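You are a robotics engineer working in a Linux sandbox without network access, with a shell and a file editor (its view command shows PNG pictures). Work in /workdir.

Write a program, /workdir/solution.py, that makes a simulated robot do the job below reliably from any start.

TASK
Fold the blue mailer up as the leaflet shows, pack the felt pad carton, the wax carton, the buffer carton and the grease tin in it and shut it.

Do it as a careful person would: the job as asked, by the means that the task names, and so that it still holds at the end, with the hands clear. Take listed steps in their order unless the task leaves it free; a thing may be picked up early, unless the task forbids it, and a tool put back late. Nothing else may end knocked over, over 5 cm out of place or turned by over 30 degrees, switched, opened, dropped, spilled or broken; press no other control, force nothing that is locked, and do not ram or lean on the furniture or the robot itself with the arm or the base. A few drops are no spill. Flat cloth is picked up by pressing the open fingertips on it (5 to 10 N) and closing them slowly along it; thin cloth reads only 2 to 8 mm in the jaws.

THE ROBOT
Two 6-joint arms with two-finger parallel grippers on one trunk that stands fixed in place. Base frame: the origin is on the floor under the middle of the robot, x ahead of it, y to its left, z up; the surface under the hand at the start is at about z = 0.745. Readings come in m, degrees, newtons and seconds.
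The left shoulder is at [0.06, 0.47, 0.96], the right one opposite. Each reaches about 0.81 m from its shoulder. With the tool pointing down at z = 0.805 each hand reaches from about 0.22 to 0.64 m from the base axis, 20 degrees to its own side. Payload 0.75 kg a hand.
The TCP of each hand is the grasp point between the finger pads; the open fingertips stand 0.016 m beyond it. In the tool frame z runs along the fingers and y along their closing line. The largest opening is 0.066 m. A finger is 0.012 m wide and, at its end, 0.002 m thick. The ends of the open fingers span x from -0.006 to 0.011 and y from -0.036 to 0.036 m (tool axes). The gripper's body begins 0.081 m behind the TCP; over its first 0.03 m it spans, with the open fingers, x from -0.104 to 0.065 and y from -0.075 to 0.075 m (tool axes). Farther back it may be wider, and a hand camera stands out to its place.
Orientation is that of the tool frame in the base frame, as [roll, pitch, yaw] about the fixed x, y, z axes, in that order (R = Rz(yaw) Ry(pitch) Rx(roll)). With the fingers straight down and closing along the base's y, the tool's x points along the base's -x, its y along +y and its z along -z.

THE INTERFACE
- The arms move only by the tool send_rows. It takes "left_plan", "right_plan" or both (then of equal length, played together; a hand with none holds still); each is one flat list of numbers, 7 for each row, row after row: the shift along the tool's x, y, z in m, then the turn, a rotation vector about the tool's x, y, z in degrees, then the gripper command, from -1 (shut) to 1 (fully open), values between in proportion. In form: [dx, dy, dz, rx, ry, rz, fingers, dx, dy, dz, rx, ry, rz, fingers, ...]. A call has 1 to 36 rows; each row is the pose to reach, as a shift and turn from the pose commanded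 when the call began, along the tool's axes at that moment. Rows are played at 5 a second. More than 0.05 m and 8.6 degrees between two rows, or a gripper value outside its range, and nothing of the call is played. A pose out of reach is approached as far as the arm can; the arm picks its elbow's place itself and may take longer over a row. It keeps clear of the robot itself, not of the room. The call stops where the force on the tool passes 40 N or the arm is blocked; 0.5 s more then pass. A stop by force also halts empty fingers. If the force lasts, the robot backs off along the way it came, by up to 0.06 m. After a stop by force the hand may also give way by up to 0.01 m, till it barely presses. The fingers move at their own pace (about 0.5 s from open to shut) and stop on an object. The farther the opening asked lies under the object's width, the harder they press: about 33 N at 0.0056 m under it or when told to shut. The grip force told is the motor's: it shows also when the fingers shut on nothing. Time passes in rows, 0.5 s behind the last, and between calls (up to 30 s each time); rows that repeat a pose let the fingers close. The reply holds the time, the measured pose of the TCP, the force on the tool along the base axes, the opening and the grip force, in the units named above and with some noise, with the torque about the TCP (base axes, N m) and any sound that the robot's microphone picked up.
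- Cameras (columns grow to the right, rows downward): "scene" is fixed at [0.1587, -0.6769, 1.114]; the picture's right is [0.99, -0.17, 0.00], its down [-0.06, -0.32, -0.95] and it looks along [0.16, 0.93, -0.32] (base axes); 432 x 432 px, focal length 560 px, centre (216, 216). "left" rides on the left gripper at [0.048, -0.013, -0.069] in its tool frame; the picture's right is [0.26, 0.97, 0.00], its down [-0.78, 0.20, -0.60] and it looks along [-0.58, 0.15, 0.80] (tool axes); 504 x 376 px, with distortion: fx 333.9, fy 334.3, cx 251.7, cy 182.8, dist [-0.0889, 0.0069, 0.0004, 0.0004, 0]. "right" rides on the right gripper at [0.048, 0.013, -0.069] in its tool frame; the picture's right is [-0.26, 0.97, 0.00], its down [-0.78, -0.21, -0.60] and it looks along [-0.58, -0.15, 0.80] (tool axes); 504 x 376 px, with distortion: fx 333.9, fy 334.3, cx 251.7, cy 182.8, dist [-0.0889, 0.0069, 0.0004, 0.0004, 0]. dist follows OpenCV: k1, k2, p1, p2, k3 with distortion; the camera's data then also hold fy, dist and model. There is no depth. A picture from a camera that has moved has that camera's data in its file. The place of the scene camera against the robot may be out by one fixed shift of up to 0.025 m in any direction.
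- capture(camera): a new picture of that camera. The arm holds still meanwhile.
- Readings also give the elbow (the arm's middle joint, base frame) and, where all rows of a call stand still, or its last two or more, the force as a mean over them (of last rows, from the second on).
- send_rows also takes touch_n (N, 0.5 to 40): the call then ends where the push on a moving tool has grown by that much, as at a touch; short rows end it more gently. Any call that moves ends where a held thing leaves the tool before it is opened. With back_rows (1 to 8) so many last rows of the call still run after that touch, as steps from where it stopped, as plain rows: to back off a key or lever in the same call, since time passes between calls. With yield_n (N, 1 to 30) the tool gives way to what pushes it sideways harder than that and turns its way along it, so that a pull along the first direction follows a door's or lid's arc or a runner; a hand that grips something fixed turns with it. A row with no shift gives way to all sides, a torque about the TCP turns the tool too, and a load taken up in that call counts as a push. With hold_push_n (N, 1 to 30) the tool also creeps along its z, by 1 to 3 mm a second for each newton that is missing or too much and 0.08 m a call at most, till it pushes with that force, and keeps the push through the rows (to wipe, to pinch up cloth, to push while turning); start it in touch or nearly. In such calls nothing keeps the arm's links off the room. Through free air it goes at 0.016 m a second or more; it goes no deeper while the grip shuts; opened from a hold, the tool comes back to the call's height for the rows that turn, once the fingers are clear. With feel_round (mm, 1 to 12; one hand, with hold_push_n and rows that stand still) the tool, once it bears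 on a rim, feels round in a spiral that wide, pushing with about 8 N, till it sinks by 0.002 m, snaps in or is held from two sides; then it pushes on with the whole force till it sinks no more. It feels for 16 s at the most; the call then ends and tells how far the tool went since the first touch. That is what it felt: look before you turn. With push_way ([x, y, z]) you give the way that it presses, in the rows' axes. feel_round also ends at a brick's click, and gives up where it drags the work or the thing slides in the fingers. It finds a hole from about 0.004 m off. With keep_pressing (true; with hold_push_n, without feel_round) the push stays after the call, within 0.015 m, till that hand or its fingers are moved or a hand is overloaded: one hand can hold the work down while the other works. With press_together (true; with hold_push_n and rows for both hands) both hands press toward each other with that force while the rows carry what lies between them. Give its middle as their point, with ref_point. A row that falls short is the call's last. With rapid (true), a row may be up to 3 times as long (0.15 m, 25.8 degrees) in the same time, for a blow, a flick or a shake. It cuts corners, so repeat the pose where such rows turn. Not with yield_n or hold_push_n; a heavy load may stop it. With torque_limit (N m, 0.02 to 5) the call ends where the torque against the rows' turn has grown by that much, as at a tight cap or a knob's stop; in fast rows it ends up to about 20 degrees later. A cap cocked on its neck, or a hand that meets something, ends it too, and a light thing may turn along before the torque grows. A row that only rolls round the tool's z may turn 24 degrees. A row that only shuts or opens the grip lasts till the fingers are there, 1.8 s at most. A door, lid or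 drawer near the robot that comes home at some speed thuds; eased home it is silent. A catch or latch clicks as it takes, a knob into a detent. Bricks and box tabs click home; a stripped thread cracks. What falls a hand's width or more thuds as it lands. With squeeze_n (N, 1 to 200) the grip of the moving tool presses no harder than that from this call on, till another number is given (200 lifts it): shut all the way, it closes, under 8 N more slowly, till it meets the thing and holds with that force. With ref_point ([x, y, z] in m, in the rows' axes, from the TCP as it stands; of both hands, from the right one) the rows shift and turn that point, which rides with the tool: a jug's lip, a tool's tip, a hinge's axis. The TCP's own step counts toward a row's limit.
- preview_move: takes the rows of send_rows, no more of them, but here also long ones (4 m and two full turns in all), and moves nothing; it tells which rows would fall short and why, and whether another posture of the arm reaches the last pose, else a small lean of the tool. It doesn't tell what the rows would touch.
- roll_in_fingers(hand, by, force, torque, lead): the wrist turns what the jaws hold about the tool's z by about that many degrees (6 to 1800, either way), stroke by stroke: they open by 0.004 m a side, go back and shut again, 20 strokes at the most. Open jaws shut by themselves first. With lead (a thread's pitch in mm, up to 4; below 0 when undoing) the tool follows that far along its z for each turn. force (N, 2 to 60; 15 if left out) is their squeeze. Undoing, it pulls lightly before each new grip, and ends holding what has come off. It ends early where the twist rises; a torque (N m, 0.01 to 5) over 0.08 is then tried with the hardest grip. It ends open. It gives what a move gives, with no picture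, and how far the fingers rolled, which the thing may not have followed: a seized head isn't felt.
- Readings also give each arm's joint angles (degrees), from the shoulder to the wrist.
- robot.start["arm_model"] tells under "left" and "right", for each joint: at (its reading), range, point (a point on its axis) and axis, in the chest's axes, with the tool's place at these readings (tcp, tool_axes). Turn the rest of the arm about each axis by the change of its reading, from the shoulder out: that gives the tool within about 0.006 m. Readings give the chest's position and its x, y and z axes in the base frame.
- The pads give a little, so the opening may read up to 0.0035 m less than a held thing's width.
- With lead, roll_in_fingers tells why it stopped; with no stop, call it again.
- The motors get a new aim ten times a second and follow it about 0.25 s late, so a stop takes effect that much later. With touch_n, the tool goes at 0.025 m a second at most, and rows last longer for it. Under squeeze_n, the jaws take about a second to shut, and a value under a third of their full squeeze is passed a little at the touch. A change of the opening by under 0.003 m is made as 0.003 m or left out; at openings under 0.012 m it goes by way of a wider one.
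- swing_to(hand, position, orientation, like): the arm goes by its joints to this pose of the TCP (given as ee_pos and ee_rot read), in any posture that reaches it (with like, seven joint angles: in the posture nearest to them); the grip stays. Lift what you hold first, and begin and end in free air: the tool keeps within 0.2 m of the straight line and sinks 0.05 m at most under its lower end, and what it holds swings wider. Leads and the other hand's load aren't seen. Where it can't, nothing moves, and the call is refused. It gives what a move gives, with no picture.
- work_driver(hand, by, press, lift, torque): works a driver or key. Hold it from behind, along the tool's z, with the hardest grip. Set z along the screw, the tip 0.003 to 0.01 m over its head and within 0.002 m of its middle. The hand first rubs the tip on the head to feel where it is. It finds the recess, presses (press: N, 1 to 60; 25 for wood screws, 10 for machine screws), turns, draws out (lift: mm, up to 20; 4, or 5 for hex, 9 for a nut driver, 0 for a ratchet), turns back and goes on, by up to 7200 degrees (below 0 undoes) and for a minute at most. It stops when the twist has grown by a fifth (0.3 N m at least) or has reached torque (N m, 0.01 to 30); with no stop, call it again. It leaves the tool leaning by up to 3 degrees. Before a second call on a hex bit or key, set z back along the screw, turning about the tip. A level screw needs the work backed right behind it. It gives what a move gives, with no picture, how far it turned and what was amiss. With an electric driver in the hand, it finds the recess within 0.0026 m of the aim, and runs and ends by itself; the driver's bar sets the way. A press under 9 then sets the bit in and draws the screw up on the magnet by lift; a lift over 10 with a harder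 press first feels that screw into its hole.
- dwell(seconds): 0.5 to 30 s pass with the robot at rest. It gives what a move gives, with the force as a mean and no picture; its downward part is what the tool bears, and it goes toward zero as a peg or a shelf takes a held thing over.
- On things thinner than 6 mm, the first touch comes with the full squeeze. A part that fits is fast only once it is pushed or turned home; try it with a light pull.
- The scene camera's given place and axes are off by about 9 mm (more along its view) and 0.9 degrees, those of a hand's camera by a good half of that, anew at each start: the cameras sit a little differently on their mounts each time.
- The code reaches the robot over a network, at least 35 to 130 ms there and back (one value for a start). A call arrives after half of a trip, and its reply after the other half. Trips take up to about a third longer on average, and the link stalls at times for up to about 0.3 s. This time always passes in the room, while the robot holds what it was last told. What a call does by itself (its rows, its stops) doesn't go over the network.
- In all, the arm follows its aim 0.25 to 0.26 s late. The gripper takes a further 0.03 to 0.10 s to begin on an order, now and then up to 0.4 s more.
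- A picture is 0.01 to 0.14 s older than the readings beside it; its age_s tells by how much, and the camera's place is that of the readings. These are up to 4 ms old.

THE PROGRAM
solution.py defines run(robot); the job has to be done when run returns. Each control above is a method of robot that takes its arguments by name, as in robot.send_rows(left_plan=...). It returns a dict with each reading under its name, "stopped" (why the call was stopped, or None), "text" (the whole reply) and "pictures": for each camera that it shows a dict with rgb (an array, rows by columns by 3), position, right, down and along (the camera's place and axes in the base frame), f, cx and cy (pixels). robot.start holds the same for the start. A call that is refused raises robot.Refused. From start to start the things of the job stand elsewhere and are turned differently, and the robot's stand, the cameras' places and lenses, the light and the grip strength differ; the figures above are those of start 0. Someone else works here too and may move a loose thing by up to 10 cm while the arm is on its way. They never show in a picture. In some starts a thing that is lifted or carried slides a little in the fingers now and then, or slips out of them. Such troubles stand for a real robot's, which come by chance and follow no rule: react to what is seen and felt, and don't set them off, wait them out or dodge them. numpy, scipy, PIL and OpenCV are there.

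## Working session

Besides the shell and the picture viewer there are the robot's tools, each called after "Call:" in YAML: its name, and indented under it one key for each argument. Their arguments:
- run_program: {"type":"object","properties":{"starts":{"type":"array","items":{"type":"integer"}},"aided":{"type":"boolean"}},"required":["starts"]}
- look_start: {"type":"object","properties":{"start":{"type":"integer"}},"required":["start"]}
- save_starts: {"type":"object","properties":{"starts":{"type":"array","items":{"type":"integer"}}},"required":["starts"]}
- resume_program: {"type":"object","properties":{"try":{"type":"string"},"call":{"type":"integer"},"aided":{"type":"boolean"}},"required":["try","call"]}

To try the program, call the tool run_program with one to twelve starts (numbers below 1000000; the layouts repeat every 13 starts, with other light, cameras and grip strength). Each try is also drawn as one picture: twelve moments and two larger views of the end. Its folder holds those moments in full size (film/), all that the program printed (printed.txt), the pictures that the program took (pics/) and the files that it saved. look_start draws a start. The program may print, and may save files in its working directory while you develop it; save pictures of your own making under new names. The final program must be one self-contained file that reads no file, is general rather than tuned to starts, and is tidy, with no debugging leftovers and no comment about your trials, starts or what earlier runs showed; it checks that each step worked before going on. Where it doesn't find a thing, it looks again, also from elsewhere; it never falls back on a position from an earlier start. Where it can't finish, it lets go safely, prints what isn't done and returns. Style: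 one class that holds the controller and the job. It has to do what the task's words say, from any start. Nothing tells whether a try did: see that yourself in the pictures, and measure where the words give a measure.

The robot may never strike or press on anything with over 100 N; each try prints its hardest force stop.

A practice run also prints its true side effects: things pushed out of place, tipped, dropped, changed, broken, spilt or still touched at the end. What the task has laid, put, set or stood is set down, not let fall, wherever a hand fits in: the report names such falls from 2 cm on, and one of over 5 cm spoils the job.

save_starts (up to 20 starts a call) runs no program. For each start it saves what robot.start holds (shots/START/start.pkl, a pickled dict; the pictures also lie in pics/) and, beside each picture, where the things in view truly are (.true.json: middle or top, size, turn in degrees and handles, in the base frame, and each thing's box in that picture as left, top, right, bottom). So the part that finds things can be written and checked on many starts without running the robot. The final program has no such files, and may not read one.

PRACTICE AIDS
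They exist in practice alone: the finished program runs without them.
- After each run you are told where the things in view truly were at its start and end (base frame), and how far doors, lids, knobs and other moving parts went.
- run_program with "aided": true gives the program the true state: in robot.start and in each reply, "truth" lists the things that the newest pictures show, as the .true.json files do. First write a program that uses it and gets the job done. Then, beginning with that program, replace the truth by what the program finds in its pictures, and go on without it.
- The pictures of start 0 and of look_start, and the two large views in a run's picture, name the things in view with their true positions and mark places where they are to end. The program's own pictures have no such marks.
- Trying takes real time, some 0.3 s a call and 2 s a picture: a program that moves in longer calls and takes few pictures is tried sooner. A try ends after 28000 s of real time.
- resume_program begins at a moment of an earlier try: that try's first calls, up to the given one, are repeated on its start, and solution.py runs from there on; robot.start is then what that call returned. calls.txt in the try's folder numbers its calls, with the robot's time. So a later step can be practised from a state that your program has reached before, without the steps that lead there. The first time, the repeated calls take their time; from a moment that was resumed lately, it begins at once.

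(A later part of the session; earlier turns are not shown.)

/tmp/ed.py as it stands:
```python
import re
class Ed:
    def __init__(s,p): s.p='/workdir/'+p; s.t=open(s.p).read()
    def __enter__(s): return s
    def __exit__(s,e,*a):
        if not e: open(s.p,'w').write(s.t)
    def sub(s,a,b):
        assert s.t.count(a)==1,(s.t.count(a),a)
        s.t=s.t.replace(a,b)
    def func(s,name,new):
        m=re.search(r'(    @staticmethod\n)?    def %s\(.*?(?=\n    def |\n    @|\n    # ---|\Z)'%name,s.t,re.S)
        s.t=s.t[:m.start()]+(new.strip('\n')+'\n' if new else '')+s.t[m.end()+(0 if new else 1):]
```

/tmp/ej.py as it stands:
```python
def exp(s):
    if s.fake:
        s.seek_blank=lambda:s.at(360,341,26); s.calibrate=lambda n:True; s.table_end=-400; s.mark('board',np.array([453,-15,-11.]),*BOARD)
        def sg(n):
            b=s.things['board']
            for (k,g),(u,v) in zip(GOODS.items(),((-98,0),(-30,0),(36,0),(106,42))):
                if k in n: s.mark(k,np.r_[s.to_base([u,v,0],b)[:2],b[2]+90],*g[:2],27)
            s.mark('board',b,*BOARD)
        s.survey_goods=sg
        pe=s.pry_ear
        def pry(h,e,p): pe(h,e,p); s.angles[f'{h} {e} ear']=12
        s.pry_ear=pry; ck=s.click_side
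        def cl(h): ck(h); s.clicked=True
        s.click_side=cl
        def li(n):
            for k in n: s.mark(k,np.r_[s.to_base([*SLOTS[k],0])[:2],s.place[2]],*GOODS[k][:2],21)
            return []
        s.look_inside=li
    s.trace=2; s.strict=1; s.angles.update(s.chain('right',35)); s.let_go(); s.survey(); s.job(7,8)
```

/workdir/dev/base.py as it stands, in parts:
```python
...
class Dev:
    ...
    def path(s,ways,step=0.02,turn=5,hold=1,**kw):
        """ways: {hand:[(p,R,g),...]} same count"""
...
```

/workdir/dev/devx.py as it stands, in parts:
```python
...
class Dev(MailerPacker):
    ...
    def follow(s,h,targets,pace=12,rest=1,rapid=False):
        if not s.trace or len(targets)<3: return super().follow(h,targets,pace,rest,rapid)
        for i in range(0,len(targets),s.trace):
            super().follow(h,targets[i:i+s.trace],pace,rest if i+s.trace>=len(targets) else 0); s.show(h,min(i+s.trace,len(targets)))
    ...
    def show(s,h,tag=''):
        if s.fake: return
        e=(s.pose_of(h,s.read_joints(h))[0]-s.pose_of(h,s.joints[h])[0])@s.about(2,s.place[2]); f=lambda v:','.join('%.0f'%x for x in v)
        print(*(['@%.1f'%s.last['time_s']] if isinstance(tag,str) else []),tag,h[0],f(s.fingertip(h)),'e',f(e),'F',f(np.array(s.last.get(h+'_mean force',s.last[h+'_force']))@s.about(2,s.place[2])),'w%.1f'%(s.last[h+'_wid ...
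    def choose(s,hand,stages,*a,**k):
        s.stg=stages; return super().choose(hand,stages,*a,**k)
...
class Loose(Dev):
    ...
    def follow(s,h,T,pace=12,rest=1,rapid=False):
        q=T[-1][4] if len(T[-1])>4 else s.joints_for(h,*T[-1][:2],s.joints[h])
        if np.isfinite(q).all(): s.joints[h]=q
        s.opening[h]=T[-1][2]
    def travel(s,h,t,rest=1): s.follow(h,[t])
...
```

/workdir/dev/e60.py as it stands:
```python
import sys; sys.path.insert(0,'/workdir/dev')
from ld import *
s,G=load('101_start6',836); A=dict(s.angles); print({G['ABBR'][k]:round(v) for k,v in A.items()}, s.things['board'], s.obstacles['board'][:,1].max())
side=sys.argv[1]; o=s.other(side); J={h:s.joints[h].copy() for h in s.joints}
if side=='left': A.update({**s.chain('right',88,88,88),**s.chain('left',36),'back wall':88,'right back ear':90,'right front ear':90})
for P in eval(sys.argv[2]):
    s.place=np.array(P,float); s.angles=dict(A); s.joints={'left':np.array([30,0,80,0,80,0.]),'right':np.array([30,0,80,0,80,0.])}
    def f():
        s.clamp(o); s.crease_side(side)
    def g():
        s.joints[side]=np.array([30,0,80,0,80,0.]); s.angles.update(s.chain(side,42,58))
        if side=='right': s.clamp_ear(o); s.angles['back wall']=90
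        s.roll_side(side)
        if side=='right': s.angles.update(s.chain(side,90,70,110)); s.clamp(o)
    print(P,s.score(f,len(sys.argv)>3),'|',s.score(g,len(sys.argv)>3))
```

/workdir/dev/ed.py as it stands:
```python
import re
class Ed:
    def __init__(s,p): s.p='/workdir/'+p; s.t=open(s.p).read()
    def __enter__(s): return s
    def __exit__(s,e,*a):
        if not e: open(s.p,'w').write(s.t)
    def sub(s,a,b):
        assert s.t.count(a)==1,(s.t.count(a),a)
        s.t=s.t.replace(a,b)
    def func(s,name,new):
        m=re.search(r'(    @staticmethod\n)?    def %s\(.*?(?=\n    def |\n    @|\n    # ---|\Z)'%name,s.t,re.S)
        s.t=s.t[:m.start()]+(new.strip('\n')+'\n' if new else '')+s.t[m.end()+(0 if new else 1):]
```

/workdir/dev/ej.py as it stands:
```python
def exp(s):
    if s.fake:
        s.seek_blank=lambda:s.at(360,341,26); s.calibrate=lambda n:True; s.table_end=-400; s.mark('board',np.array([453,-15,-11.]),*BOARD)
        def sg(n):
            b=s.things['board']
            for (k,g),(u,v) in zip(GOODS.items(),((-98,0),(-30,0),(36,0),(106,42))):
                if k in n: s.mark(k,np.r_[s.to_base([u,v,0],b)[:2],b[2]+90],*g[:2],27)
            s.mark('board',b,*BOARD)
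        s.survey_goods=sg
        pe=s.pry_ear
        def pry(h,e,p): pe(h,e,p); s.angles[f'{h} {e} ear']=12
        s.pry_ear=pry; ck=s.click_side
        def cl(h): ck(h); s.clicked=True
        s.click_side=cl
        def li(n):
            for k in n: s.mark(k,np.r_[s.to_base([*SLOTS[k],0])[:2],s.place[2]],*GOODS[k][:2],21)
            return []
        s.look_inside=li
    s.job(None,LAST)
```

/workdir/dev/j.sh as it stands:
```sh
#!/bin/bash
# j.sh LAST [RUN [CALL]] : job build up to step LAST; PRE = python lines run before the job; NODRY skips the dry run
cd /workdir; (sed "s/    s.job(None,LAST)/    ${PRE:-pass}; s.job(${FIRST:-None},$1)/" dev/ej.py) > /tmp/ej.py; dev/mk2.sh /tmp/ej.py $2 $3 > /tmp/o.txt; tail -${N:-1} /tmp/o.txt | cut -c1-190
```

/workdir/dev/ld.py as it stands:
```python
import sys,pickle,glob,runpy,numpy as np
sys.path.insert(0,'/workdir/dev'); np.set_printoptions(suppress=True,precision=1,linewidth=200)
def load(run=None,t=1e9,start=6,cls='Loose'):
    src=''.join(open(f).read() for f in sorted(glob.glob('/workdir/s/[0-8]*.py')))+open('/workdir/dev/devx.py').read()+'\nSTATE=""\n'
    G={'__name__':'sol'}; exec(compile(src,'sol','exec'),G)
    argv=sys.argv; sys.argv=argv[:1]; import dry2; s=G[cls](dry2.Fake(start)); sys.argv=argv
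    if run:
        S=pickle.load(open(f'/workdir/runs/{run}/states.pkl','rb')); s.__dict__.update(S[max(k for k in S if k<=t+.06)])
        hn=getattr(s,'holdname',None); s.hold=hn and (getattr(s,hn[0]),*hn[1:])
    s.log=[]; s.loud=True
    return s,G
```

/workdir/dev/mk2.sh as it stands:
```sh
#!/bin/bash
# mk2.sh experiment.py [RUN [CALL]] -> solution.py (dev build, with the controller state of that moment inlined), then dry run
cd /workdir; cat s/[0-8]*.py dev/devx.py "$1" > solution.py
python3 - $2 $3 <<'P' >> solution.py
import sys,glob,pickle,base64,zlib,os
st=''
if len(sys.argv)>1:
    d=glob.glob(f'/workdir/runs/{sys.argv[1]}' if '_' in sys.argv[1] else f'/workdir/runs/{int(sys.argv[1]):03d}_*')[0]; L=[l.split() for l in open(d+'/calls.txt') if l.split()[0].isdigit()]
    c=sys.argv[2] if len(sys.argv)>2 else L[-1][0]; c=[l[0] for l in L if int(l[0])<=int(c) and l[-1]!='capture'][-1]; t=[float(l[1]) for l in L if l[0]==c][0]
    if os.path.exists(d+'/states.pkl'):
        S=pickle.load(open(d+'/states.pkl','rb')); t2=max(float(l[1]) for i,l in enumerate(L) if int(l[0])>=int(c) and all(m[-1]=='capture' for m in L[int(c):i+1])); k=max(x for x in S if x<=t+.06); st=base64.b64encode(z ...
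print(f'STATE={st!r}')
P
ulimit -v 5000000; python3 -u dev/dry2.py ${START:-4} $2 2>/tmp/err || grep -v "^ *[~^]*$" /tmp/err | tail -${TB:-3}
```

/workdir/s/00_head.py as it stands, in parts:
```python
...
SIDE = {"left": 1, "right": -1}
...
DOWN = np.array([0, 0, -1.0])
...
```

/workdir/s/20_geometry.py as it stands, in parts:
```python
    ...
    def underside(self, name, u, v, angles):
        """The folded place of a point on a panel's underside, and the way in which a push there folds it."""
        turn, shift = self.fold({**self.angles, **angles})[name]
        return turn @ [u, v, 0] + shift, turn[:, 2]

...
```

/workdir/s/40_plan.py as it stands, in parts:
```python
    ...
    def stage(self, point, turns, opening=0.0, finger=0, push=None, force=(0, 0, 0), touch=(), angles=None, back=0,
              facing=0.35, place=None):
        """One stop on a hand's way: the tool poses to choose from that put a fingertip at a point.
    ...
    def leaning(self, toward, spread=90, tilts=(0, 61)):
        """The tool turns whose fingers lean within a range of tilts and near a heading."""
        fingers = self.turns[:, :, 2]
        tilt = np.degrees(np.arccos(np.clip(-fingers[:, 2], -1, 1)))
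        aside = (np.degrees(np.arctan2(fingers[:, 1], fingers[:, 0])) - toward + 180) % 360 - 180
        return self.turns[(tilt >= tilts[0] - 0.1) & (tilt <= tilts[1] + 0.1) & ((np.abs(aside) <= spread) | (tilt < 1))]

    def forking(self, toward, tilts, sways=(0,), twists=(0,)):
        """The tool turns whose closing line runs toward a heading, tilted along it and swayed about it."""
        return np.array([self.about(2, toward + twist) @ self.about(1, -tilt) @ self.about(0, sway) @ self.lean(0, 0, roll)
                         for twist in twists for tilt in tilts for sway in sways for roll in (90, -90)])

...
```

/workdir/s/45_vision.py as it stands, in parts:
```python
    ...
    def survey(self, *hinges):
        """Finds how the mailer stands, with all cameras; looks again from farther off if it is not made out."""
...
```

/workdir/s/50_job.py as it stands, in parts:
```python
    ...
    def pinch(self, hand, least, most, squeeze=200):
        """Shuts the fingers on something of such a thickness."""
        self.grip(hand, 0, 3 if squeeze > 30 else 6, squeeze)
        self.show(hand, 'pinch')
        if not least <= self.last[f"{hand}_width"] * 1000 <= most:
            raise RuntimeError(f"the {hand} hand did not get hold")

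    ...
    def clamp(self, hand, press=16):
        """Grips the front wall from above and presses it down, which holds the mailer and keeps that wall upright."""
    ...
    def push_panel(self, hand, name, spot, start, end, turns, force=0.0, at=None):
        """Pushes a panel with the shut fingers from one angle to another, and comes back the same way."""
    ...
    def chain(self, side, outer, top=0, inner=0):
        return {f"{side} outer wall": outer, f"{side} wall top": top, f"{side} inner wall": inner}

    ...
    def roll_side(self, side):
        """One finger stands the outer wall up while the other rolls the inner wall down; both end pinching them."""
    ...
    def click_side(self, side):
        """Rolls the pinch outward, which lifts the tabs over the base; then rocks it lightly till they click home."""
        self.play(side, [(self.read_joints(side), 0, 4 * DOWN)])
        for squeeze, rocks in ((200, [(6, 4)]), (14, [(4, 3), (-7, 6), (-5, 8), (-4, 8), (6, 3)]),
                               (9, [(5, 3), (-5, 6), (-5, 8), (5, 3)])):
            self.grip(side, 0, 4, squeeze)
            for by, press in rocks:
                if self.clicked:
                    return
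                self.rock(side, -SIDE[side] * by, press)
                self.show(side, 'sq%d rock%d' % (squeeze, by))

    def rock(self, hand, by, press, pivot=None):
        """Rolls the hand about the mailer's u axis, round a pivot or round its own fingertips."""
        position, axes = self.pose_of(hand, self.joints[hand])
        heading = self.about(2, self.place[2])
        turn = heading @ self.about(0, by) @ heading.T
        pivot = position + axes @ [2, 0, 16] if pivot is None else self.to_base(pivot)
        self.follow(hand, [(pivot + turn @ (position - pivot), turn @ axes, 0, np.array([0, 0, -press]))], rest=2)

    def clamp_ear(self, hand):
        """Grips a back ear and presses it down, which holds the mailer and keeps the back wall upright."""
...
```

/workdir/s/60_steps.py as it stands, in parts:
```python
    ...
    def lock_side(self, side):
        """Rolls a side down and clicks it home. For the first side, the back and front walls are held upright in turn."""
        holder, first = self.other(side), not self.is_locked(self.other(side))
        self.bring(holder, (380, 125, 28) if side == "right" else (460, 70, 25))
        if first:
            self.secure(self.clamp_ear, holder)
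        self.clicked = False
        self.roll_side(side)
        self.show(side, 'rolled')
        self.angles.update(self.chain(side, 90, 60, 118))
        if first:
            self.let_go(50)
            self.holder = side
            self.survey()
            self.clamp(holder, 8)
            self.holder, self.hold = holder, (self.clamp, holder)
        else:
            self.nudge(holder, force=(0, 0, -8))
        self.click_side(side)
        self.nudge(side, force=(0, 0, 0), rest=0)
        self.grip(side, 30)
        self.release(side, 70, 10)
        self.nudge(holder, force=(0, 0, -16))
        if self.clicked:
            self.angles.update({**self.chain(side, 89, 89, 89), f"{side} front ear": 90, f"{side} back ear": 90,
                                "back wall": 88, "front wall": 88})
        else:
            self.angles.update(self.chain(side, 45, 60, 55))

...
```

Call:
resume_program:
  try: "101_start6"
  call: 424
  aided: true

```text
start 6: the program ran to its end; ended at 936 s after 72 calls; force stops 0; side effects: spares kit was pushed out of place; spares box left back ear is still touched; spares box left dust is still touched; picture: runs/102_start6/film.png
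truly, at the start (base frame, m): blue mailer middle [0.36, 0.341, 0.746], turned -64.0 degrees; felt pad carton middle [0.549, -0.035, 0.763], turned -101.0 degrees; blue mailer inside top [0.364, 0.343, 0.748], turned -64.0 degrees; wax carton middle [0.483, -0.021, 0.763], turned -101.0 degrees; buffer carton middle [0.418, -0.008, 0.763], turned -101.0 degrees; grease tin middle [0.341, -0.036, 0.763], turned -101.0 degrees; spares board middle [0.453, -0.015, 0.749], turned -101.0 degrees; blue mailer right inner wall middle [0.453, 0.156, 0.746], turned to 0.0 degrees (shut 90.0, open 0.0); blue mailer right front ear middle [0.334, 0.186, 0.746], turned to -0.0 degrees (shut 90.0, open 0.0); blue mailer front wall middle [0.276, 0.3, 0.746], turned to 0.0 degrees (shut 90.0, open 0.0); blue mailer right wall top middle [0.437, 0.188, 0.746], turned to 0.0 degrees (shut 90.0, open 0.0); blue mailer back wall middle [0.444, 0.383, 0.746], turned to -0.0 degrees (shut 90.0, open 0.0); blue mailer left outer wall middle [0.299, 0.463, 0.746], turned to 0.0 degrees (shut 90.0, open 0.0); blue mailer right outer wall middle [0.421, 0.22, 0.746], turned to 0.0 degrees (shut 90.0, open 0.0); blue mailer left front ear middle [0.22, 0.414, 0.746], turned to -0.0 degrees (shut 90.0, open 0.0); blue mailer left back ear middle [0.386, 0.497, 0.746], turned to 0.0 degrees (shut 90.0, open 0.0)
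truly, at the end (base frame, m): blue mailer middle [0.405, 0.147, 0.747], turned -48.0 degrees; blue mailer inside top [0.408, 0.15, 0.748], turned -48.0 degrees; wax carton middle [0.488, -0.199, 0.763], turned -98.0 degrees; buffer carton middle [0.423, -0.19, 0.763], turned -98.0 degrees; grease tin middle [0.347, -0.218, 0.763], turned -98.0 degrees; blue mailer left back ear middle [0.362, 0.247, 0.778], turned to 83.4 degrees (shut 90.0, open 0.0); blue mailer left front ear middle [0.306, 0.199, 0.782], turned to 80.9 degrees (shut 90.0, open 0.0); blue mailer left outer wall middle [0.314, 0.249, 0.747], turned to 0.6 degrees (shut 90.0, open 0.0); blue mailer left wall top middle [0.291, 0.275, 0.747], turned to 0.0 degrees (shut 90.0, open 0.0); blue mailer left lid wing middle [0.389, 0.29, 0.868], turned to -4.3 degrees (shut 90.0, open 0.0); blue mailer left inner wall middle [0.267, 0.302, 0.747], turned to 0.0 degrees (shut 90.0, open 0.0); blue mailer back wall middle [0.451, 0.188, 0.78], turned to 89.9 degrees (shut 90.0, open 0.0); blue mailer front wall middle [0.355, 0.103, 0.779], turned to 80.6 degrees (shut 90.0, open 0.0); blue mailer lid middle [0.465, 0.202, 0.869], turned to -18.8 degrees (shut 90.0, open 0.0); blue mailer right inner wall middle [0.527, 0.011, 0.793], turned to 0.5 degrees (shut 90.0, open 0.0); blue mailer right front ear middle [0.443, 0.045, 0.783], turned to 86.2 degrees (shut 90.0, open 0.0)
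truly, parts that move: blue mailer right inner wall turns from 90 (shut) to 0 (open) degrees: 0 at the start, -0.5 to 8.1 on the way, 0.5 at the end; blue mailer right front ear turns from 90 (shut) to 0 (open) degrees: -0 at the start, -33.9 to 167.7 on the way, 86.2 at the end; blue mailer front wall turns from 90 (shut) to 0 (open) degrees: 0 at the start, 0 to 90.1 on the way, 80.6 at the end; blue mailer right wall top turns from 90 (shut) to 0 (open) degrees: 0 at the start, -0.8 to 110.7 on the way, 58.1 at the end; blue mailer back wall turns from 90 (shut) to 0 (open) degrees: -0 at the start, -0 to 92.2 on the way, 89.9 at the end; blue mailer left outer wall turns from 90 (shut) to 0 (open) degrees: 0 at the start, 0 to 3.7 on the way, 0.6 at the end; blue mailer right outer wall turns from 90 (shut) to 0 (open) degrees: 0 at the start, 0 to 79.3 on the way, 25.9 at the end; blue mailer left front ear turns from 90 (shut) to 0 (open) degrees: -0 at the start, -0 to 81.5 on the way, 80.9 at the end
@844 obs0 0.12 410,185,10 e-0,3,-0 fw=82?
== 7 right side creased @844
@852 obs1 0.10 410,185,10 e0,3,-0
@856.9 pinch l -63,24,48 e -0,-1,-0 F -4,3,2 w2.4  M412,182,9 fw=88 lfe=81 lbe=74 rfe=87 bw=68 row=36 rbe=74
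@860 obs2 0.11 411,185,10 e0,3,1
2 l -89,-17,48 e -0,-1,0 F -4,5,2 w2.4  M394,140,11
4 l -113,-58,48 e -1,-0,-0 F -4,6,2 w2.4  M377,99,14
5 l -126,-78,49 e -1,-0,1 F -2,5,4 w2.4  M369,78,15 t1
@868 obs3 0.11 370,80,15 e1,2,0
2 r -1,-142,108 e -1,-2,-1 F -6,-4,-0 w66.0  M369,78,15 riw=2 rwt=2 row=54 rw=1
4 r 10,-124,60 e -0,-1,-1 F -7,-5,3 w16.4  row=65 rbe=78
@887.8 pinch r 11,-122,62 e 1,1,0 F 2,1,-1 w2.4  rwt=-1 row=73 rbe=82 rfe=88
2 r 10,-149,48 e -0,-3,-1 F -7,-4,1 w2.8  M369,78,15 t1 rwt=46 row=45 rbe=74 rfe=87
4 r 9,-164,26 e -1,-2,-2 F -7,-5,4 w2.6  M368,78,15 rwt=86 row=21
6 r 10,-167,10 e 0,2,6 F -14,-12,15 w2.2  M369,78,15 rwt=111 riw=8 row=5 rbe=72 rfe=92
@893.0 stamped r 10,-167,10 e 0,2,6 F -14,-12,15 w2.2 
2 r 12,-126,64 e 2,-2,3 F -12,-14,2 w2.2  M369,79,16 rwt=45 riw=0 row=68 rbe=78 rfe=87
3 r 12,-152,46 e 2,-2,0 F 10,6,-1 w2.2  rwt=61 row=40 rbe=74
@902 obs4 0.11 369,82,16 e-0,3,-0 bw=65 row=28 rwt=56? riw=2?
== 8 right side locked @902
2 l -59,32,47 e -2,-1,-1 F 2,-7,-5 w2.4  M372,93,19 fw=89 bw=64 row=27
4 l -50,42,47 e -2,-1,-1 F 2,-6,-3 w2.4  M378,110,24
5 l -47,46,47 e -3,-1,-1 F 2,-7,-4 w2.4  M379,118,26
@911 obs5 0.11 377,124,27 e0,2,1 rbe=79(74)
@920 obs6 0.09 379,123,27 e0,2,0 fw=81? rbe=79(74)
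@929.6 pinch l 40,118,55 e -0,1,0 F 0,-1,3 w2.0  M404,147,41 lbe=87 lw=1 bw=68 fw=81 flap=-1
@934 obs7 0.21 408,149,44 e3,2,2 lid=0(-18) lbe=71(84) lw=1(-4) rfe=90(86)
right side locked: the right arm cannot reach there
   at lock_side:1429 roll_side:1127 choose:1633 choose:407
ERR 
 M405,147,42 lbe=83 lw=-4 bw=90 lid=-19 rfe=86
```

```bash
cd /workdir
python3 - <<'E'
import sys; sys.path.insert(0,'/workdir/dev')
from ed import Ed
with Ed('s/50_job.py') as e:
    e.func('clamp_ear','''    def clamp_ear(self, hand):
        """Grips a back ear and presses it down, which holds the mailer and keeps the back wall upright."""
        name, sign = f"{hand} back ear", SIDE[hand]
        turns = self.forking(sign * (self.angles[name] - 180), [0, 10], range(-50, 51, 10))
        way = self.choose(hand, [self.stage(self.underside(name, 100, sign * 146, angles)[0], turns, opening, back=back,
                                            force=press * DOWN, touch=[name, f"{hand} front ear"], angles=angles)
                                 for angles, opening, back, press in (({}, 44, 50, 0), ({}, 44, 0, 0), ({"back wall": 91}, 0, 0, 13))],
                          rigid=True)
        self.travel(hand, way[0])
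        self.follow(hand, way[1:2])
        self.pinch(hand, 0.5, 8)
        self.follow(hand, way[2:], pace=4, rest=2)
        self.angles["back wall"] = 90
''')
E
awk '$2>900 && $2<930{printf "%s:%s:%s ", $1,$2,substr($4,1,3)}' runs/102_start6/calls.txt;  START=6 N=16 PRE="s.trace=2; s.strict=1; s.secure(s.clamp_ear,'left'); s.bring=lambda *a:0" FIRST=8 dev/j.sh 8 102_start6 481 | grep -v park
```

```text
469:902.1:sen 470:902.2:cap 471:902.3:cap 472:904.2:sen 473:905.2:sen 474:906.4:sen 475:907.5:sen 476:908.8:sen 477:910.8:sen 478:910.9:cap 479:911.0:cap 480:912.5:sen 481:913.9:sen 482:915.3:sen 483:918.4:sen 484:919.8:sen 485:919.9:cap 486:920.0:cap 487:920.2:cap 488:924.3:sen 489:926.0:sen 490:927.8:sen 491:929.6:sen clamp_ear l q5 40 cost 6 gap 37 18 14 | -19/40/-180 -19/40/-180 -19/40/-180
== 8 right side locked @934
roll_side r q5 61 cost 130 gap 24 20 14 14 13 5 8 6 3 2 -1 | 78/56/97 78/56/97 31/36/144 -7/30/-172 fw:b[ 30 -29 -63] 1 fw:f 5
clamp l q5 27 cost 8 gap 33 19 19 | -90/20/-0 -90/20/-0 -90/20/-0
dry ok: robot 76 s, cpu 2.2 s, max rotvec step 8.0state at 913.9 for 102_start6 call 481 time 913.9
```

```bash
cd /workdir; START=6 N=1 PRE="s.trace=2; s.strict=1; s.secure(s.clamp_ear,'left'); s.bring=lambda *a:0" FIRST=8 dev/j.sh 8 102_start6 484
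```

```text
dry ok: robot 76 s, cpu 2.4 s, max rotvec step 7.7state at 919.8 for 102_start6 call 484 time 919.8
```

Call:
resume_program:
  try: "102_start6"
  call: 484
  aided: true

```text
start 6: the program ran to its end; ended at 978 s after 31 calls; force stops 0; side effects: spares kit was pushed out of place; spares box right front ear is still touched; spares box right inner is still touched; picture: runs/103_start6/film.png
truly, at the start (base frame, m): blue mailer middle [0.36, 0.341, 0.746], turned -64.0 degrees; felt pad carton middle [0.549, -0.035, 0.763], turned -101.0 degrees; blue mailer inside top [0.364, 0.343, 0.748], turned -64.0 degrees; wax carton middle [0.483, -0.021, 0.763], turned -101.0 degrees; buffer carton middle [0.418, -0.008, 0.763], turned -101.0 degrees; grease tin middle [0.341, -0.036, 0.763], turned -101.0 degrees; spares board middle [0.453, -0.015, 0.749], turned -101.0 degrees; blue mailer right inner wall middle [0.453, 0.156, 0.746], turned to 0.0 degrees (shut 90.0, open 0.0); blue mailer right front ear middle [0.334, 0.186, 0.746], turned to -0.0 degrees (shut 90.0, open 0.0); blue mailer front wall middle [0.276, 0.3, 0.746], turned to 0.0 degrees (shut 90.0, open 0.0); blue mailer right wall top middle [0.437, 0.188, 0.746], turned to 0.0 degrees (shut 90.0, open 0.0); blue mailer back wall middle [0.444, 0.383, 0.746], turned to -0.0 degrees (shut 90.0, open 0.0); blue mailer left outer wall middle [0.299, 0.463, 0.746], turned to 0.0 degrees (shut 90.0, open 0.0); blue mailer right outer wall middle [0.421, 0.22, 0.746], turned to 0.0 degrees (shut 90.0, open 0.0); blue mailer left front ear middle [0.22, 0.414, 0.746], turned to -0.0 degrees (shut 90.0, open 0.0); blue mailer left back ear middle [0.386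, 0.497, 0.746], turned to 0.0 degrees (shut 90.0, open 0.0)
truly, at the end (base frame, m): blue mailer middle [0.388, 0.137, 0.746], turned -69.0 degrees; felt pad carton middle [0.556, -0.209, 0.763], turned -98.0 degrees; blue mailer inside top [0.392, 0.139, 0.748], turned -69.0 degrees; wax carton middle [0.488, -0.199, 0.763], turned -98.0 degrees; buffer carton middle [0.423, -0.19, 0.763], turned -98.0 degrees; grease tin middle [0.347, -0.218, 0.763], turned -98.0 degrees; blue mailer right front ear middle [0.386, 0.034, 0.781], turned to 99.1 degrees (shut 90.0, open 0.0); blue mailer right inner wall middle [0.437, 0.013, 0.764], turned to 6.0 degrees (shut 90.0, open 0.0); blue mailer right back ear middle [0.464, 0.06, 0.784], turned to 89.0 degrees (shut 90.0, open 0.0); blue mailer right outer wall middle [0.438, 0.011, 0.746], turned to -0.0 degrees (shut 90.0, open 0.0); blue mailer right wall top middle [0.448, -0.016, 0.748], turned to 148.8 degrees (shut 90.0, open 0.0); blue mailer front wall middle [0.326, 0.113, 0.778], turned to 81.4 degrees (shut 90.0, open 0.0); blue mailer back wall middle [0.453, 0.163, 0.778], turned to 75.6 degrees (shut 90.0, open 0.0); blue mailer right lid wing middle [0.516, 0.063, 0.868], turned to 1.3 degrees (shut 90.0, open 0.0); blue mailer lid middle [0.474, 0.171, 0.868], turned to -0.0 degrees (shut 90.0, open 0.0); blue mailer tuck flap middle [0.495, 0.18, 0.953], turned to -1.2 degrees (shut 90.0, open 0.0)
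truly, parts that move: blue mailer right inner wall turns from 90 (shut) to 0 (open) degrees: 0 at the start, -7 to 13.1 on the way, 6 at the end; blue mailer right front ear turns from 90 (shut) to 0 (open) degrees: -0 at the start, -0 to 106.5 on the way, 99.1 at the end; blue mailer front wall turns from 90 (shut) to 0 (open) degrees: 0 at the start, 0 to 89.4 on the way, 81.4 at the end; blue mailer right wall top turns from 90 (shut) to 0 (open) degrees: 0 at the start, -0.8 to 157.2 on the way, 148.8 at the end; blue mailer back wall turns from 90 (shut) to 0 (open) degrees: -0 at the start, -0 to 85.7 on the way, 75.6 at the end; blue mailer left outer wall turns from 90 (shut) to 0 (open) degrees: 0 at the start, 0 to 1.1 on the way, 0.7 at the end; blue mailer right outer wall turns from 90 (shut) to 0 (open) degrees: 0 at the start, -4.6 to 73 on the way, -0 at the end; blue mailer left front ear turns from 90 (shut) to 0 (open) degrees: -0 at the start, -0 to 95.5 on the way, 81.5 at the end
@931.2 pinch l 41,116,57 e 1,-1,2 F -1,4,3 w3.2  M378,126,25 lbe=74 lfe=81 lw=1 bw=65 fw=81 rw=1 rwt=58
@935 obs0 0.11 378,129,25 e-0,3,0
== 8 right side locked @935
2 r 12,-143,60 e 12,-23,8 F -12,-12,8 w66.0  M379,127,26 lbe=72 rwt=103 row=22 rbe=74 rfe=87
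4 r 30,-131,66 e 28,-47,15 F -11,-21,12 w66.0  M384,131,29 riw=-7 rwt=125 lfe=80 row=30 rbe=82
6 r 2,-80,34 e 2,-1,3 F 9,0,-3 w58.2  M382,131,29 rfe=106 rbe=108 riw=13 row=3 rwt=157
8 r -2,-76,22 e -2,9,3 F -8,-6,4 w39.8  M382,130,28 rfe=102 rbe=103 riw=9
10 r -2,-84,17 e -2,7,3 F -0,-0,3 w24.8  M381,129,28 rfe=98 lbe=71 rbe=99 riw=8 row=0
@954.5 rolled r 2,-92,19 e 2,-1,5 F -2,-3,9 w5.6  M382,130,28 t1 riw=6 rbe=88 row=-3 rwt=150
@967 obs1 0.42 378,104,17 e-10,-34,-5 bw=88(76) rfe=90(99) rbe=80(89) row=88(-1) rwt=61(149) riw=119(6)
@971 obs2 0.39 399,135,17 e11,-3,-5 bw=85(76) rfe=89(99) rbe=80(89) row=87(-0) rwt=61(149) riw=119(6)
@976 obs3 0.30 396,125,23 e8,-12,2 bw=82(76) lfe=76(82) rfe=89(99) rbe=80(89) row=86(-0) rwt=61(149) riw=119(6)
right side locked: the mailer is not made out
   at lock_side:1437 survey:743
ERR 
 M388,137,21 row=-0 rwt=149 bw=76 flap=-1
```

```bash
cd /workdir
python3 - <<'E'
import sys; sys.path.insert(0,'/workdir/dev')
from ed import Ed
with Ed('s/60_steps.py') as e:
    e.sub('''        self.clicked = False
        self.roll_side(side)
''','''        wall = f"{side} outer wall"
        if self.angles[wall] < 37:
            self.push_panel(side, wall, (0, SIDE[side] * 158), self.angles[wall] - 14, 92,
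                            self.leaning(-90 * SIDE[side], 50, (30, 61)), 4)
            self.angles[wall] = 40
            self.survey(*self.chain(side, 0))
        self.clicked = False
        self.roll_side(side)
''')
E
awk '$2>928 && $2<940{printf "%s:%s:%s ", $1,$2,substr($4,1,3)}' runs/103_start6/calls.txt;  START=6 N=16 PRE="s.trace=2; s.strict=1; s.bring=lambda *a:0" FIRST=8 dev/j.sh 8 103_start6 491 | grep -v park
```

```text
487:929.4:sen 488:931.2:sen 489:933.6:sen 490:935.1:sen 491:935.2:cap 492:935.4:cap 493:939.8:sen == 8 right side locked @976
push_pane r q5 63 cost 197 gap -0 2 0 3 5 6 7 8 | 81/61/144 81/61/159 81/61/159 81/61/174 buffer carton:b[ 66  -4 -77] 1 wax carton:b[ 35  49 -87] 2
roll_side r q5 60 cost 133 gap 24 20 15 14 14 8 8 -0 -0 -0 -0 | 78/56/97 78/56/97 43/28/133 -11/20/-168 rw:b[-113    0  -95] 1 board:f 9
clamp l q5 27 cost 8 gap 33 19 19 | -90/20/0 -90/20/0 -90/20/0
dry ok: robot 74 s, cpu 2.2 s, max rotvec step 7.9state at 935.1 for 103_start6 call 490 time 935.1
```

```bash
cd /workdir; sed -i 's/self.leaning(-90 \* SIDE\[side\], 50, (30, 61)), 4)/self.leaning(-90 * SIDE[side], 50, (30, 51)), 4)/' s/60_steps.py
for u in 6 12 18; do sed -i "s/self.stage(np.array(\[[0-9]*, sign \* v, height\])/self.stage(np.array([$u, sign * v, height])/" s/50_job.py; START=6 N=16 PRE="s.trace=2; s.strict=1; s.bring=lambda *a:0" FIRST=8 dev/j.sh 8 103_start6 491 2>&1| grep "roll\|push"; done
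```

```text
push_pane r q5 56 cost 217 gap 15 1 1 3 4 5 6 7 | 79/51/146 79/51/161 79/51/161 79/51/161 board:f 2 rwt:f 6
roll_side r q5 60 cost 174 gap 24 19 15 14 13 6 5 -0 -2 -4 -6 | 78/56/97 78/56/97 31/36/144 -7/30/-172 fw:b[ 44 -17 -69] -5 rwt:b[ 32   9 -62] 3
push_pane r q5 56 cost 217 gap 15 1 1 3 4 5 6 7 | 79/51/146 79/51/161 79/51/161 79/51/161 board:f 2 rwt:f 6
roll_side r q5 61 cost 209 gap 24 21 14 13 14 4 2 -3 -5 -7 -9 | 78/56/97 78/56/97 31/36/144 -7/30/-172 fw:b[ 49 -17 -72] -8 rwt:b[ 32   9 -62] 3
push_pane r q5 56 cost 217 gap 15 1 1 3 4 5 6 7 | 79/51/146 79/51/161 79/51/161 79/51/161 board:f 2 rwt:f 6
roll_side r q5 61 cost 238 gap 24 21 13 13 14 2 -1 -4 -7 -10 -12 | 78/56/97 78/56/97 31/36/144 -7/30/-172 fw:b[ 54 -17 -75] -11 riw:b[ 45   6 -63] 1
```

```bash
cd /workdir; for u in -6 -12 -8; do sed -i "s/self.stage(np.array(\[[-0-9]*, sign \* v, height\])/self.stage(np.array([$u, sign * v, height])/" s/50_job.py; START=6 N=16 PRE="s.trace=2; s.strict=1; s.bring=lambda *a:0" FIRST=8 dev/j.sh 8 103_start6 491 2>&1| grep "roll"; done
```

```text
roll_side r q5 59 cost 86 gap 24 21 12 14 15 10 4 5 5 5 5 | 78/56/97 78/56/97 43/28/133 -11/20/-168 rw:b[-117   -2  -90] 6 board:f 12
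roll_side r q5 59 cost 64 gap 24 20 13 14 13 11 9 9 9 8 6 | 78/56/97 78/56/97 43/28/133 -11/20/-168 board:f 8 fw:b[ 40 -35 -55] 9
roll_side r q5 59 cost 78 gap 24 21 12 14 14 11 6 6 6 6 6 | 78/56/97 78/56/97 43/28/133 -11/20/-168 rw:b[-119   -2  -90] 7 board:f 12
```

```bash
cd /workdir; sed -i "s/self.stage(np.array(\[[-0-9]*, sign \* v, height\])/self.stage(np.array([-12, sign * v, height])/" s/50_job.py; START=6 N=1 PRE="s.trace=2; s.strict=1; s.bring=lambda *a:0" FIRST=8 dev/j.sh 8 103_start6 490
```

```text
dry ok: robot 72 s, cpu 1.9 s, max rotvec step 7.9state at 935.1 for 103_start6 call 490 time 935.1
```

Call:
resume_program:
  try: "103_start6"
  call: 490
  aided: true

```text
start 6: the program ran to its end; ended at 1013 s after 50 calls; force stops 0; side effects: spares kit was pushed out of place; spares box front is still touched; picture: runs/104_start6/film.png
truly, at the start (base frame, m): blue mailer middle [0.36, 0.341, 0.746], turned -64.0 degrees; felt pad carton middle [0.549, -0.035, 0.763], turned -101.0 degrees; blue mailer inside top [0.364, 0.343, 0.748], turned -64.0 degrees; wax carton middle [0.483, -0.021, 0.763], turned -101.0 degrees; buffer carton middle [0.418, -0.008, 0.763], turned -101.0 degrees; grease tin middle [0.341, -0.036, 0.763], turned -101.0 degrees; spares board middle [0.453, -0.015, 0.749], turned -101.0 degrees; blue mailer right inner wall middle [0.453, 0.156, 0.746], turned to 0.0 degrees (shut 90.0, open 0.0); blue mailer right front ear middle [0.334, 0.186, 0.746], turned to -0.0 degrees (shut 90.0, open 0.0); blue mailer front wall middle [0.276, 0.3, 0.746], turned to 0.0 degrees (shut 90.0, open 0.0); blue mailer right wall top middle [0.437, 0.188, 0.746], turned to 0.0 degrees (shut 90.0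, open 0.0); blue mailer back wall middle [0.444, 0.383, 0.746], turned to -0.0 degrees (shut 90.0, open 0.0); blue mailer left outer wall middle [0.299, 0.463, 0.746], turned to 0.0 degrees (shut 90.0, open 0.0); blue mailer right outer wall middle [0.421, 0.22, 0.746], turned to 0.0 degrees (shut 90.0, open 0.0); blue mailer left front ear middle [0.22, 0.414, 0.746], turned to -0.0 degrees (shut 90.0, open 0.0); blue mailer left back ear middle [0.386, 0.497, 0.746], turned to 0.0 degrees (shut 90.0, open 0.0)
truly, at the end (base frame, m): blue mailer middle [0.372, 0.134, 0.747], turned -65.0 degrees; blue mailer inside top [0.375, 0.136, 0.748], turned -65.0 degrees; wax carton middle [0.488, -0.199, 0.763], turned -98.0 degrees; buffer carton middle [0.423, -0.19, 0.763], turned -98.0 degrees; grease tin middle [0.347, -0.218, 0.763], turned -98.0 degrees; blue mailer front wall middle [0.315, 0.108, 0.779], turned to 88.7 degrees (shut 90.0, open 0.0); blue mailer left back ear middle [0.358, 0.248, 0.779], turned to 72.8 degrees (shut 90.0, open 0.0); blue mailer left outer wall middle [0.313, 0.257, 0.747], turned to 0.1 degrees (shut 90.0, open 0.0); blue mailer back wall middle [0.429, 0.161, 0.779], turned to 87.4 degrees (shut 90.0, open 0.0); blue mailer lid middle [0.432, 0.163, 0.871], turned to -0.1 degrees (shut 90.0, open 0.0); blue mailer right front ear middle [0.383, 0.029, 0.778], turned to 89.5 degrees (shut 90.0, open 0.0); blue mailer left wall top middle [0.298, 0.29, 0.747], turned to -0.0 degrees (shut 90.0, open 0.0); blue mailer right inner wall middle [0.413, 0.047, 0.781], turned to 99.1 degrees (shut 90.0, open 0.0); blue mailer right wall top middle [0.415, 0.044, 0.812], turned to 80.1 degrees (shut 90.0, open 0.0); blue mailer left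 lid wing middle [0.382, 0.268, 0.872], turned to 1.3 degrees (shut 90.0, open 0.0); blue mailer right outer wall middle [0.416, 0.041, 0.779], turned to 89.6 degrees (shut 90.0, open 0.0)
truly, parts that move: blue mailer right inner wall turns from 90 (shut) to 0 (open) degrees: 0 at the start, 0 to 110.7 on the way, 99.1 at the end; blue mailer right front ear turns from 90 (shut) to 0 (open) degrees: -0 at the start, -0 to 94.4 on the way, 89.5 at the end; blue mailer front wall turns from 90 (shut) to 0 (open) degrees: 0 at the start, 0 to 88.7 on the way, 88.7 at the end; blue mailer right wall top turns from 90 (shut) to 0 (open) degrees: 0 at the start, 0 to 80.1 on the way, 80.1 at the end; blue mailer back wall turns from 90 (shut) to 0 (open) degrees: -0 at the start, -0 to 87.4 on the way, 87.4 at the end; blue mailer left outer wall turns from 90 (shut) to 0 (open) degrees: 0 at the start, 0 to 3.4 on the way, 0.1 at the end; blue mailer right outer wall turns from 90 (shut) to 0 (open) degrees: 0 at the start, 0 to 90.4 on the way, 89.6 at the end; blue mailer left front ear turns from 90 (shut) to 0 (open) degrees: -0 at the start, -0 to 97.3 on the way, 81.5 at the end
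== 8 right side locked @935
2 r 3,-161,16 e 3,-5,-1 F 11,-1,-6 w0.0  M378,126,25 rwt=58 lbe=72 row=26 lfe=81 rbe=74 rfe=87 lw=1
4 r 4,-156,35 e 4,-13,-4 F -0,-6,-6 w0.0  M378,126,25 t3 lbe=74 row=31 lfe=84 low=3 rbe=76
6 r -1,-115,56 e -1,5,2 F -2,-3,-4 w0.0  M378,126,25 t1 row=81 lbe=73 rfe=88 rbe=88 lfe=82 low=2 rw=1
7 r 1,-106,59 e 1,0,3 F -9,-7,3 w0.0  M378,126,25 t2 row=90 rbe=91 rfe=92
2 r 3,-121,56 e 2,-1,2 F 10,3,-5 w0.0  row=75 rbe=87 rfe=87
4 r 2,-141,45 e 1,2,5 F 0,1,3 w0.0  M378,126,25 t1 row=52 rbe=84
6 r 0,-152,24 e 0,4,6 F 1,1,4 w0.0  M377,126,25 t1 row=44 rbe=82
8 r -7,-186,29 e -1,3,-2 F 10,1,-6 w0.0 
@953 obs0 0.13 377,129,25 e0,3,0 lfe=77(82) lbe=68(73) row=49? rwt=51? riw=1
2 r -12,-115,60 e 0,6,8 F -9,-4,4 w65.8  M377,125,25 t1 rwt=77 riw=3 row=68 rbe=86
4 r -11,-86,57 e 1,-2,6 F -10,-11,4 w66.0  M377,125,25 rwt=67 row=90 rfe=93 rbe=90
6 r -9,-82,36 e 3,-3,5 F -9,-9,6 w56.8  M377,125,25 rwt=75 riw=42 rfe=94
8 r -8,-87,23 e 4,-2,4 F -6,-6,4 w39.2  M377,126,25 riw=72 row=88 rfe=89 fw=82
10 r -11,-94,16 e 1,-2,2 F -11,-9,3 w25.8  riw=91 rwt=74
@971.2 rolled r -8,-101,15 e 4,-9,1 F -3,-5,7 w8.8  M378,126,26 row=90 riw=111 rwt=69
@983 obs1 0.07 371,136,27 e0,2,1 lfe=77(82) rbe=80(90) rwt=60(71) riw=118(109)
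@990 obs2 0.18 371,136,27 e-0,2,1 lfe=77(82) rwt=60(71) riw=118(109)
@995.5 pinch l -64,41,49 e -1,1,1 F -1,3,2 w2.6  M372,134,26 riw=108 rwt=72 fw=87 bw=85 low=0
@1000.7 sq200 rock6 r -11,-99,15 e 0,0,-0 F 12,8,-1 w8.4  M372,135,26
@1004.0 sq14 rock4 r -11,-99,15 e 0,1,-1 F 12,7,-1 w9.6  M372,134,26
@1005.3 sq14 rock-7 r -13,-100,14 e -2,-0,-1 F -9,-7,6 w8.6  M371,133,25 riw=100 rwt=80 fw=88 heard: click, click
@1012 obs3 0.08 373,137,26 e1,3,1 bw=88 row=90 rwt=75(80) riw=90(99)
```

```bash
cd /workdir
sed -i 's/s.clamp(o); s.crease_side(side)/s.clamp(o); side=="left" and (s.angles.update(s.chain(side,0)),s.lift_side(side)); s.crease_side(side)/; s/^        s.roll_side(side)/        s.push_panel(side,side+" outer wall",(0,G["SIDE"][side]*158),14,92,s.leaning(-90*G["SIDE"][side],50,(30,51)),4); s.roll_side(side)/' dev/e60.py
python3 dev/e60.py left "[(460,70,25)]" 1;python3 dev/e60.py left "[(x,y,h) for x in (380,420,460) for y in (20,70) for h in (-25,-10,10,25)]"
```

```text
{'base': 0, 'fw': 88, 'bw': 69, 'lid': 0, 'flap': 0, 'lfe': 80, 'lbe': 71, 'lw': 1, 'low': 1, 'lwt': 0, 'liw': 0, 'rfe': 89, 'rbe': 76, 'rw': 0, 'row': 35, 'rwt': 2, 'riw': 2} [ 454.9 -197.4  172. ] -103.63309914418299
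choose r q5 65 cost 3 gap 39 19 19 | 90/40/-0 90/40/-0 90/40/-0
choose l q5 55 cost 8 gap 39 23 23 19 25 27 25 34 26 | -134/46/-56 -134/46/-56 -134/46/-56 -121/41/-66
choose l q5 25 cost 122 gap 40 33 39 34 9 9 9 9 9 7 -0 9 9 9 9 32 | -60/21/62 -42/14/43 73/36/-76 45/14/-45 lfe:b[-33  20 -80] 1 fw:b[ -37   75 -115] 4
choose l q5 -42 cost 158 gap 24 12 11 3 4 6 7 7 | -79/51/-146 -79/51/-131 -79/51/-131 -79/51/-131 lwt:f 5 liw:f 8
choose l q5 51 cost 145 gap -1 13 26 26 24 18 12 4 7 15 14 | -55/60/71 -55/60/71 -31/36/36 22/11/-22 liw:f 23 lwt:f 35
(460, 70, 25) clam:3/19 lift:8/19 crea:122/-0 | push:158/3 roll:145/-1
{'base': 0, 'fw': 88, 'bw': 69, 'lid': 0, 'flap': 0, 'lfe': 80, 'lbe': 71, 'lw': 1, 'low': 1, 'lwt': 0, 'liw': 0, 'rfe': 89, 'rbe': 76, 'rw': 0, 'row': 35, 'rwt': 2, 'riw': 2} [ 454.9 -197.4  172. ] -103.63309914418299
(380, 20, -25) clam:9/12 lift:6/39 crea:303/-11 | push:156/3 roll:113/3
(380, 20, -10) clam:4/31 lift:6/33 crea:304/-11 | push:157/3 roll:210/-14
(380, 20, 10) clam:3/19 lift:8/26 crea:122/-0 | push:158/3 roll:173/-2
(380, 20, 25) clam:3/19 lift:9/19 crea:123/-0 | push:163/4 roll:156/2
(380, 70, -25) clam:8/12 lift:6/39 crea:307/-11 | push:156/3 roll:119/3
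(380, 70, -10) clam:4/31 lift:6/33 crea:307/-11 | push:157/3 roll:254/-14
(380, 70, 10) clam:3/19 lift:8/26 crea:123/-0 | push:158/3 roll:185/-2
(380, 70, 25) clam:3/19 lift:9/19 crea:121/-0 | push:163/4 roll:165/2
(420, 20, -25) clam:7/12 lift:6/39 crea:302/-11 | push:156/3 roll:103/3
(420, 20, -10) clam:4/31 lift:6/33 crea:302/-11 | push:157/3 roll:176/-14
(420, 20, 10) clam:3/19 lift:7/26 crea:123/-0 | push:158/3 roll:208/-2
(420, 20, 25) clam:3/19 lift:9/19 crea:124/-0 | push:157/3 roll:133/3
(420, 70, -25) clam:7/12 lift:6/39 crea:305/-11 | push:156/3 roll:104/3
(420, 70, -10) clam:4/19 lift:6/39 crea:305/-11 | push:157/3 roll:183/3
(420, 70, 10) clam:3/19 lift:7/26 crea:123/-0 | push:158/3 roll:230/-2
(420, 70, 25) clam:3/19 lift:8/19 crea:122/-0 | push:158/3 roll:145/3
(460, 20, -25) clam:6/21 lift:6/39 crea:300/-11 | push:156/3 roll:97/3
(460, 20, -10) clam:3/19 lift:6/39 crea:301/-11 | push:156/3 roll:126/3
(460, 20, 10) clam:3/19 lift:7/26 crea:124/-0 | push:158/3 roll:254/-14
(460, 20, 25) clam:3/19 lift:8/19 crea:126/-0 | push:157/3 roll:123/-1
(460, 70, -25) clam:7/19 lift:6/39 crea:302/-11 | push:156/3 roll:97/3
(460, 70, -10) clam:4/19 lift:6/39 crea:303/-11 | push:156/3 roll:127/3
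(460, 70, 10) clam:3/19 lift:7/26 crea:122/-0 | push:158/3 roll:272/-36
(460, 70, 25) clam:3/19 lift:8/19 crea:122/-0 | push:158/3 roll:145/-1
```

```bash
cd /workdir; sed -i 's/(460, 70, 25)/(425, 65, 27)/g' s/60_steps.py; python3 - <<'E'
import sys; sys.path.insert(0,'/workdir/dev')
from ed import Ed
with Ed('s/50_job.py') as e:
    e.sub('''                if self.clicked:
                    return
                self.rock(side, -SIDE[side] * by, press)
                self.show(side, 'sq%d rock%d' % (squeeze, by))
''','''                self.rock(side, -SIDE[side] * by, press)
                self.show(side, 'sq%d rock%d' % (squeeze, by))
                if self.clicked:
                    self.rock(side, SIDE[side] * 4, 9)
                    self.show(side, 'seated')
                    return
''')
E
tail -3 runs/104_start6/calls.txt; START=6 N=26 PRE="s.trace=2; s.strict=1" FIRST=9 dev/j.sh 11 104_start6 | grep -v park
```

```text
538 1012.3 s send_rows
539 1012.4 s capture
540 1012.5 s capture
== 9 left side raised @1012
clamp r q5 56 cost 3 gap 37 17 17 | 90/40/-0 90/40/-0 90/40/-0
lift_side l q5 50 cost 9 gap 39 23 23 20 26 28 25 34 26 | -134/46/-56 -134/46/-56 -134/46/-56 -121/41/-66
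== 10 left side creased @1012
crease_si l q5 24 cost 128 gap 40 33 39 34 9 9 9 9 9 7 0 9 9 9 9 33 | -60/21/62 -42/14/43 73/36/-76 45/14/-45 lfe:b[-33  20 -79] 2 fw:b[ -37   75 -115] 4
== 11 left side locked @1012
roll_side l q5 -51 cost 145 gap 21 23 25 17 24 18 12 4 7 5 3 | -66/57/-103 -55/60/-109 -31/36/-144 11/20/168 fw:f 5 lw:b[-122   10  -90] 10
dry ok: robot 127 s, cpu 3.3 s, max rotvec step 7.7state at 1012.3 for 104_start6 call 538 time 1012.3
```

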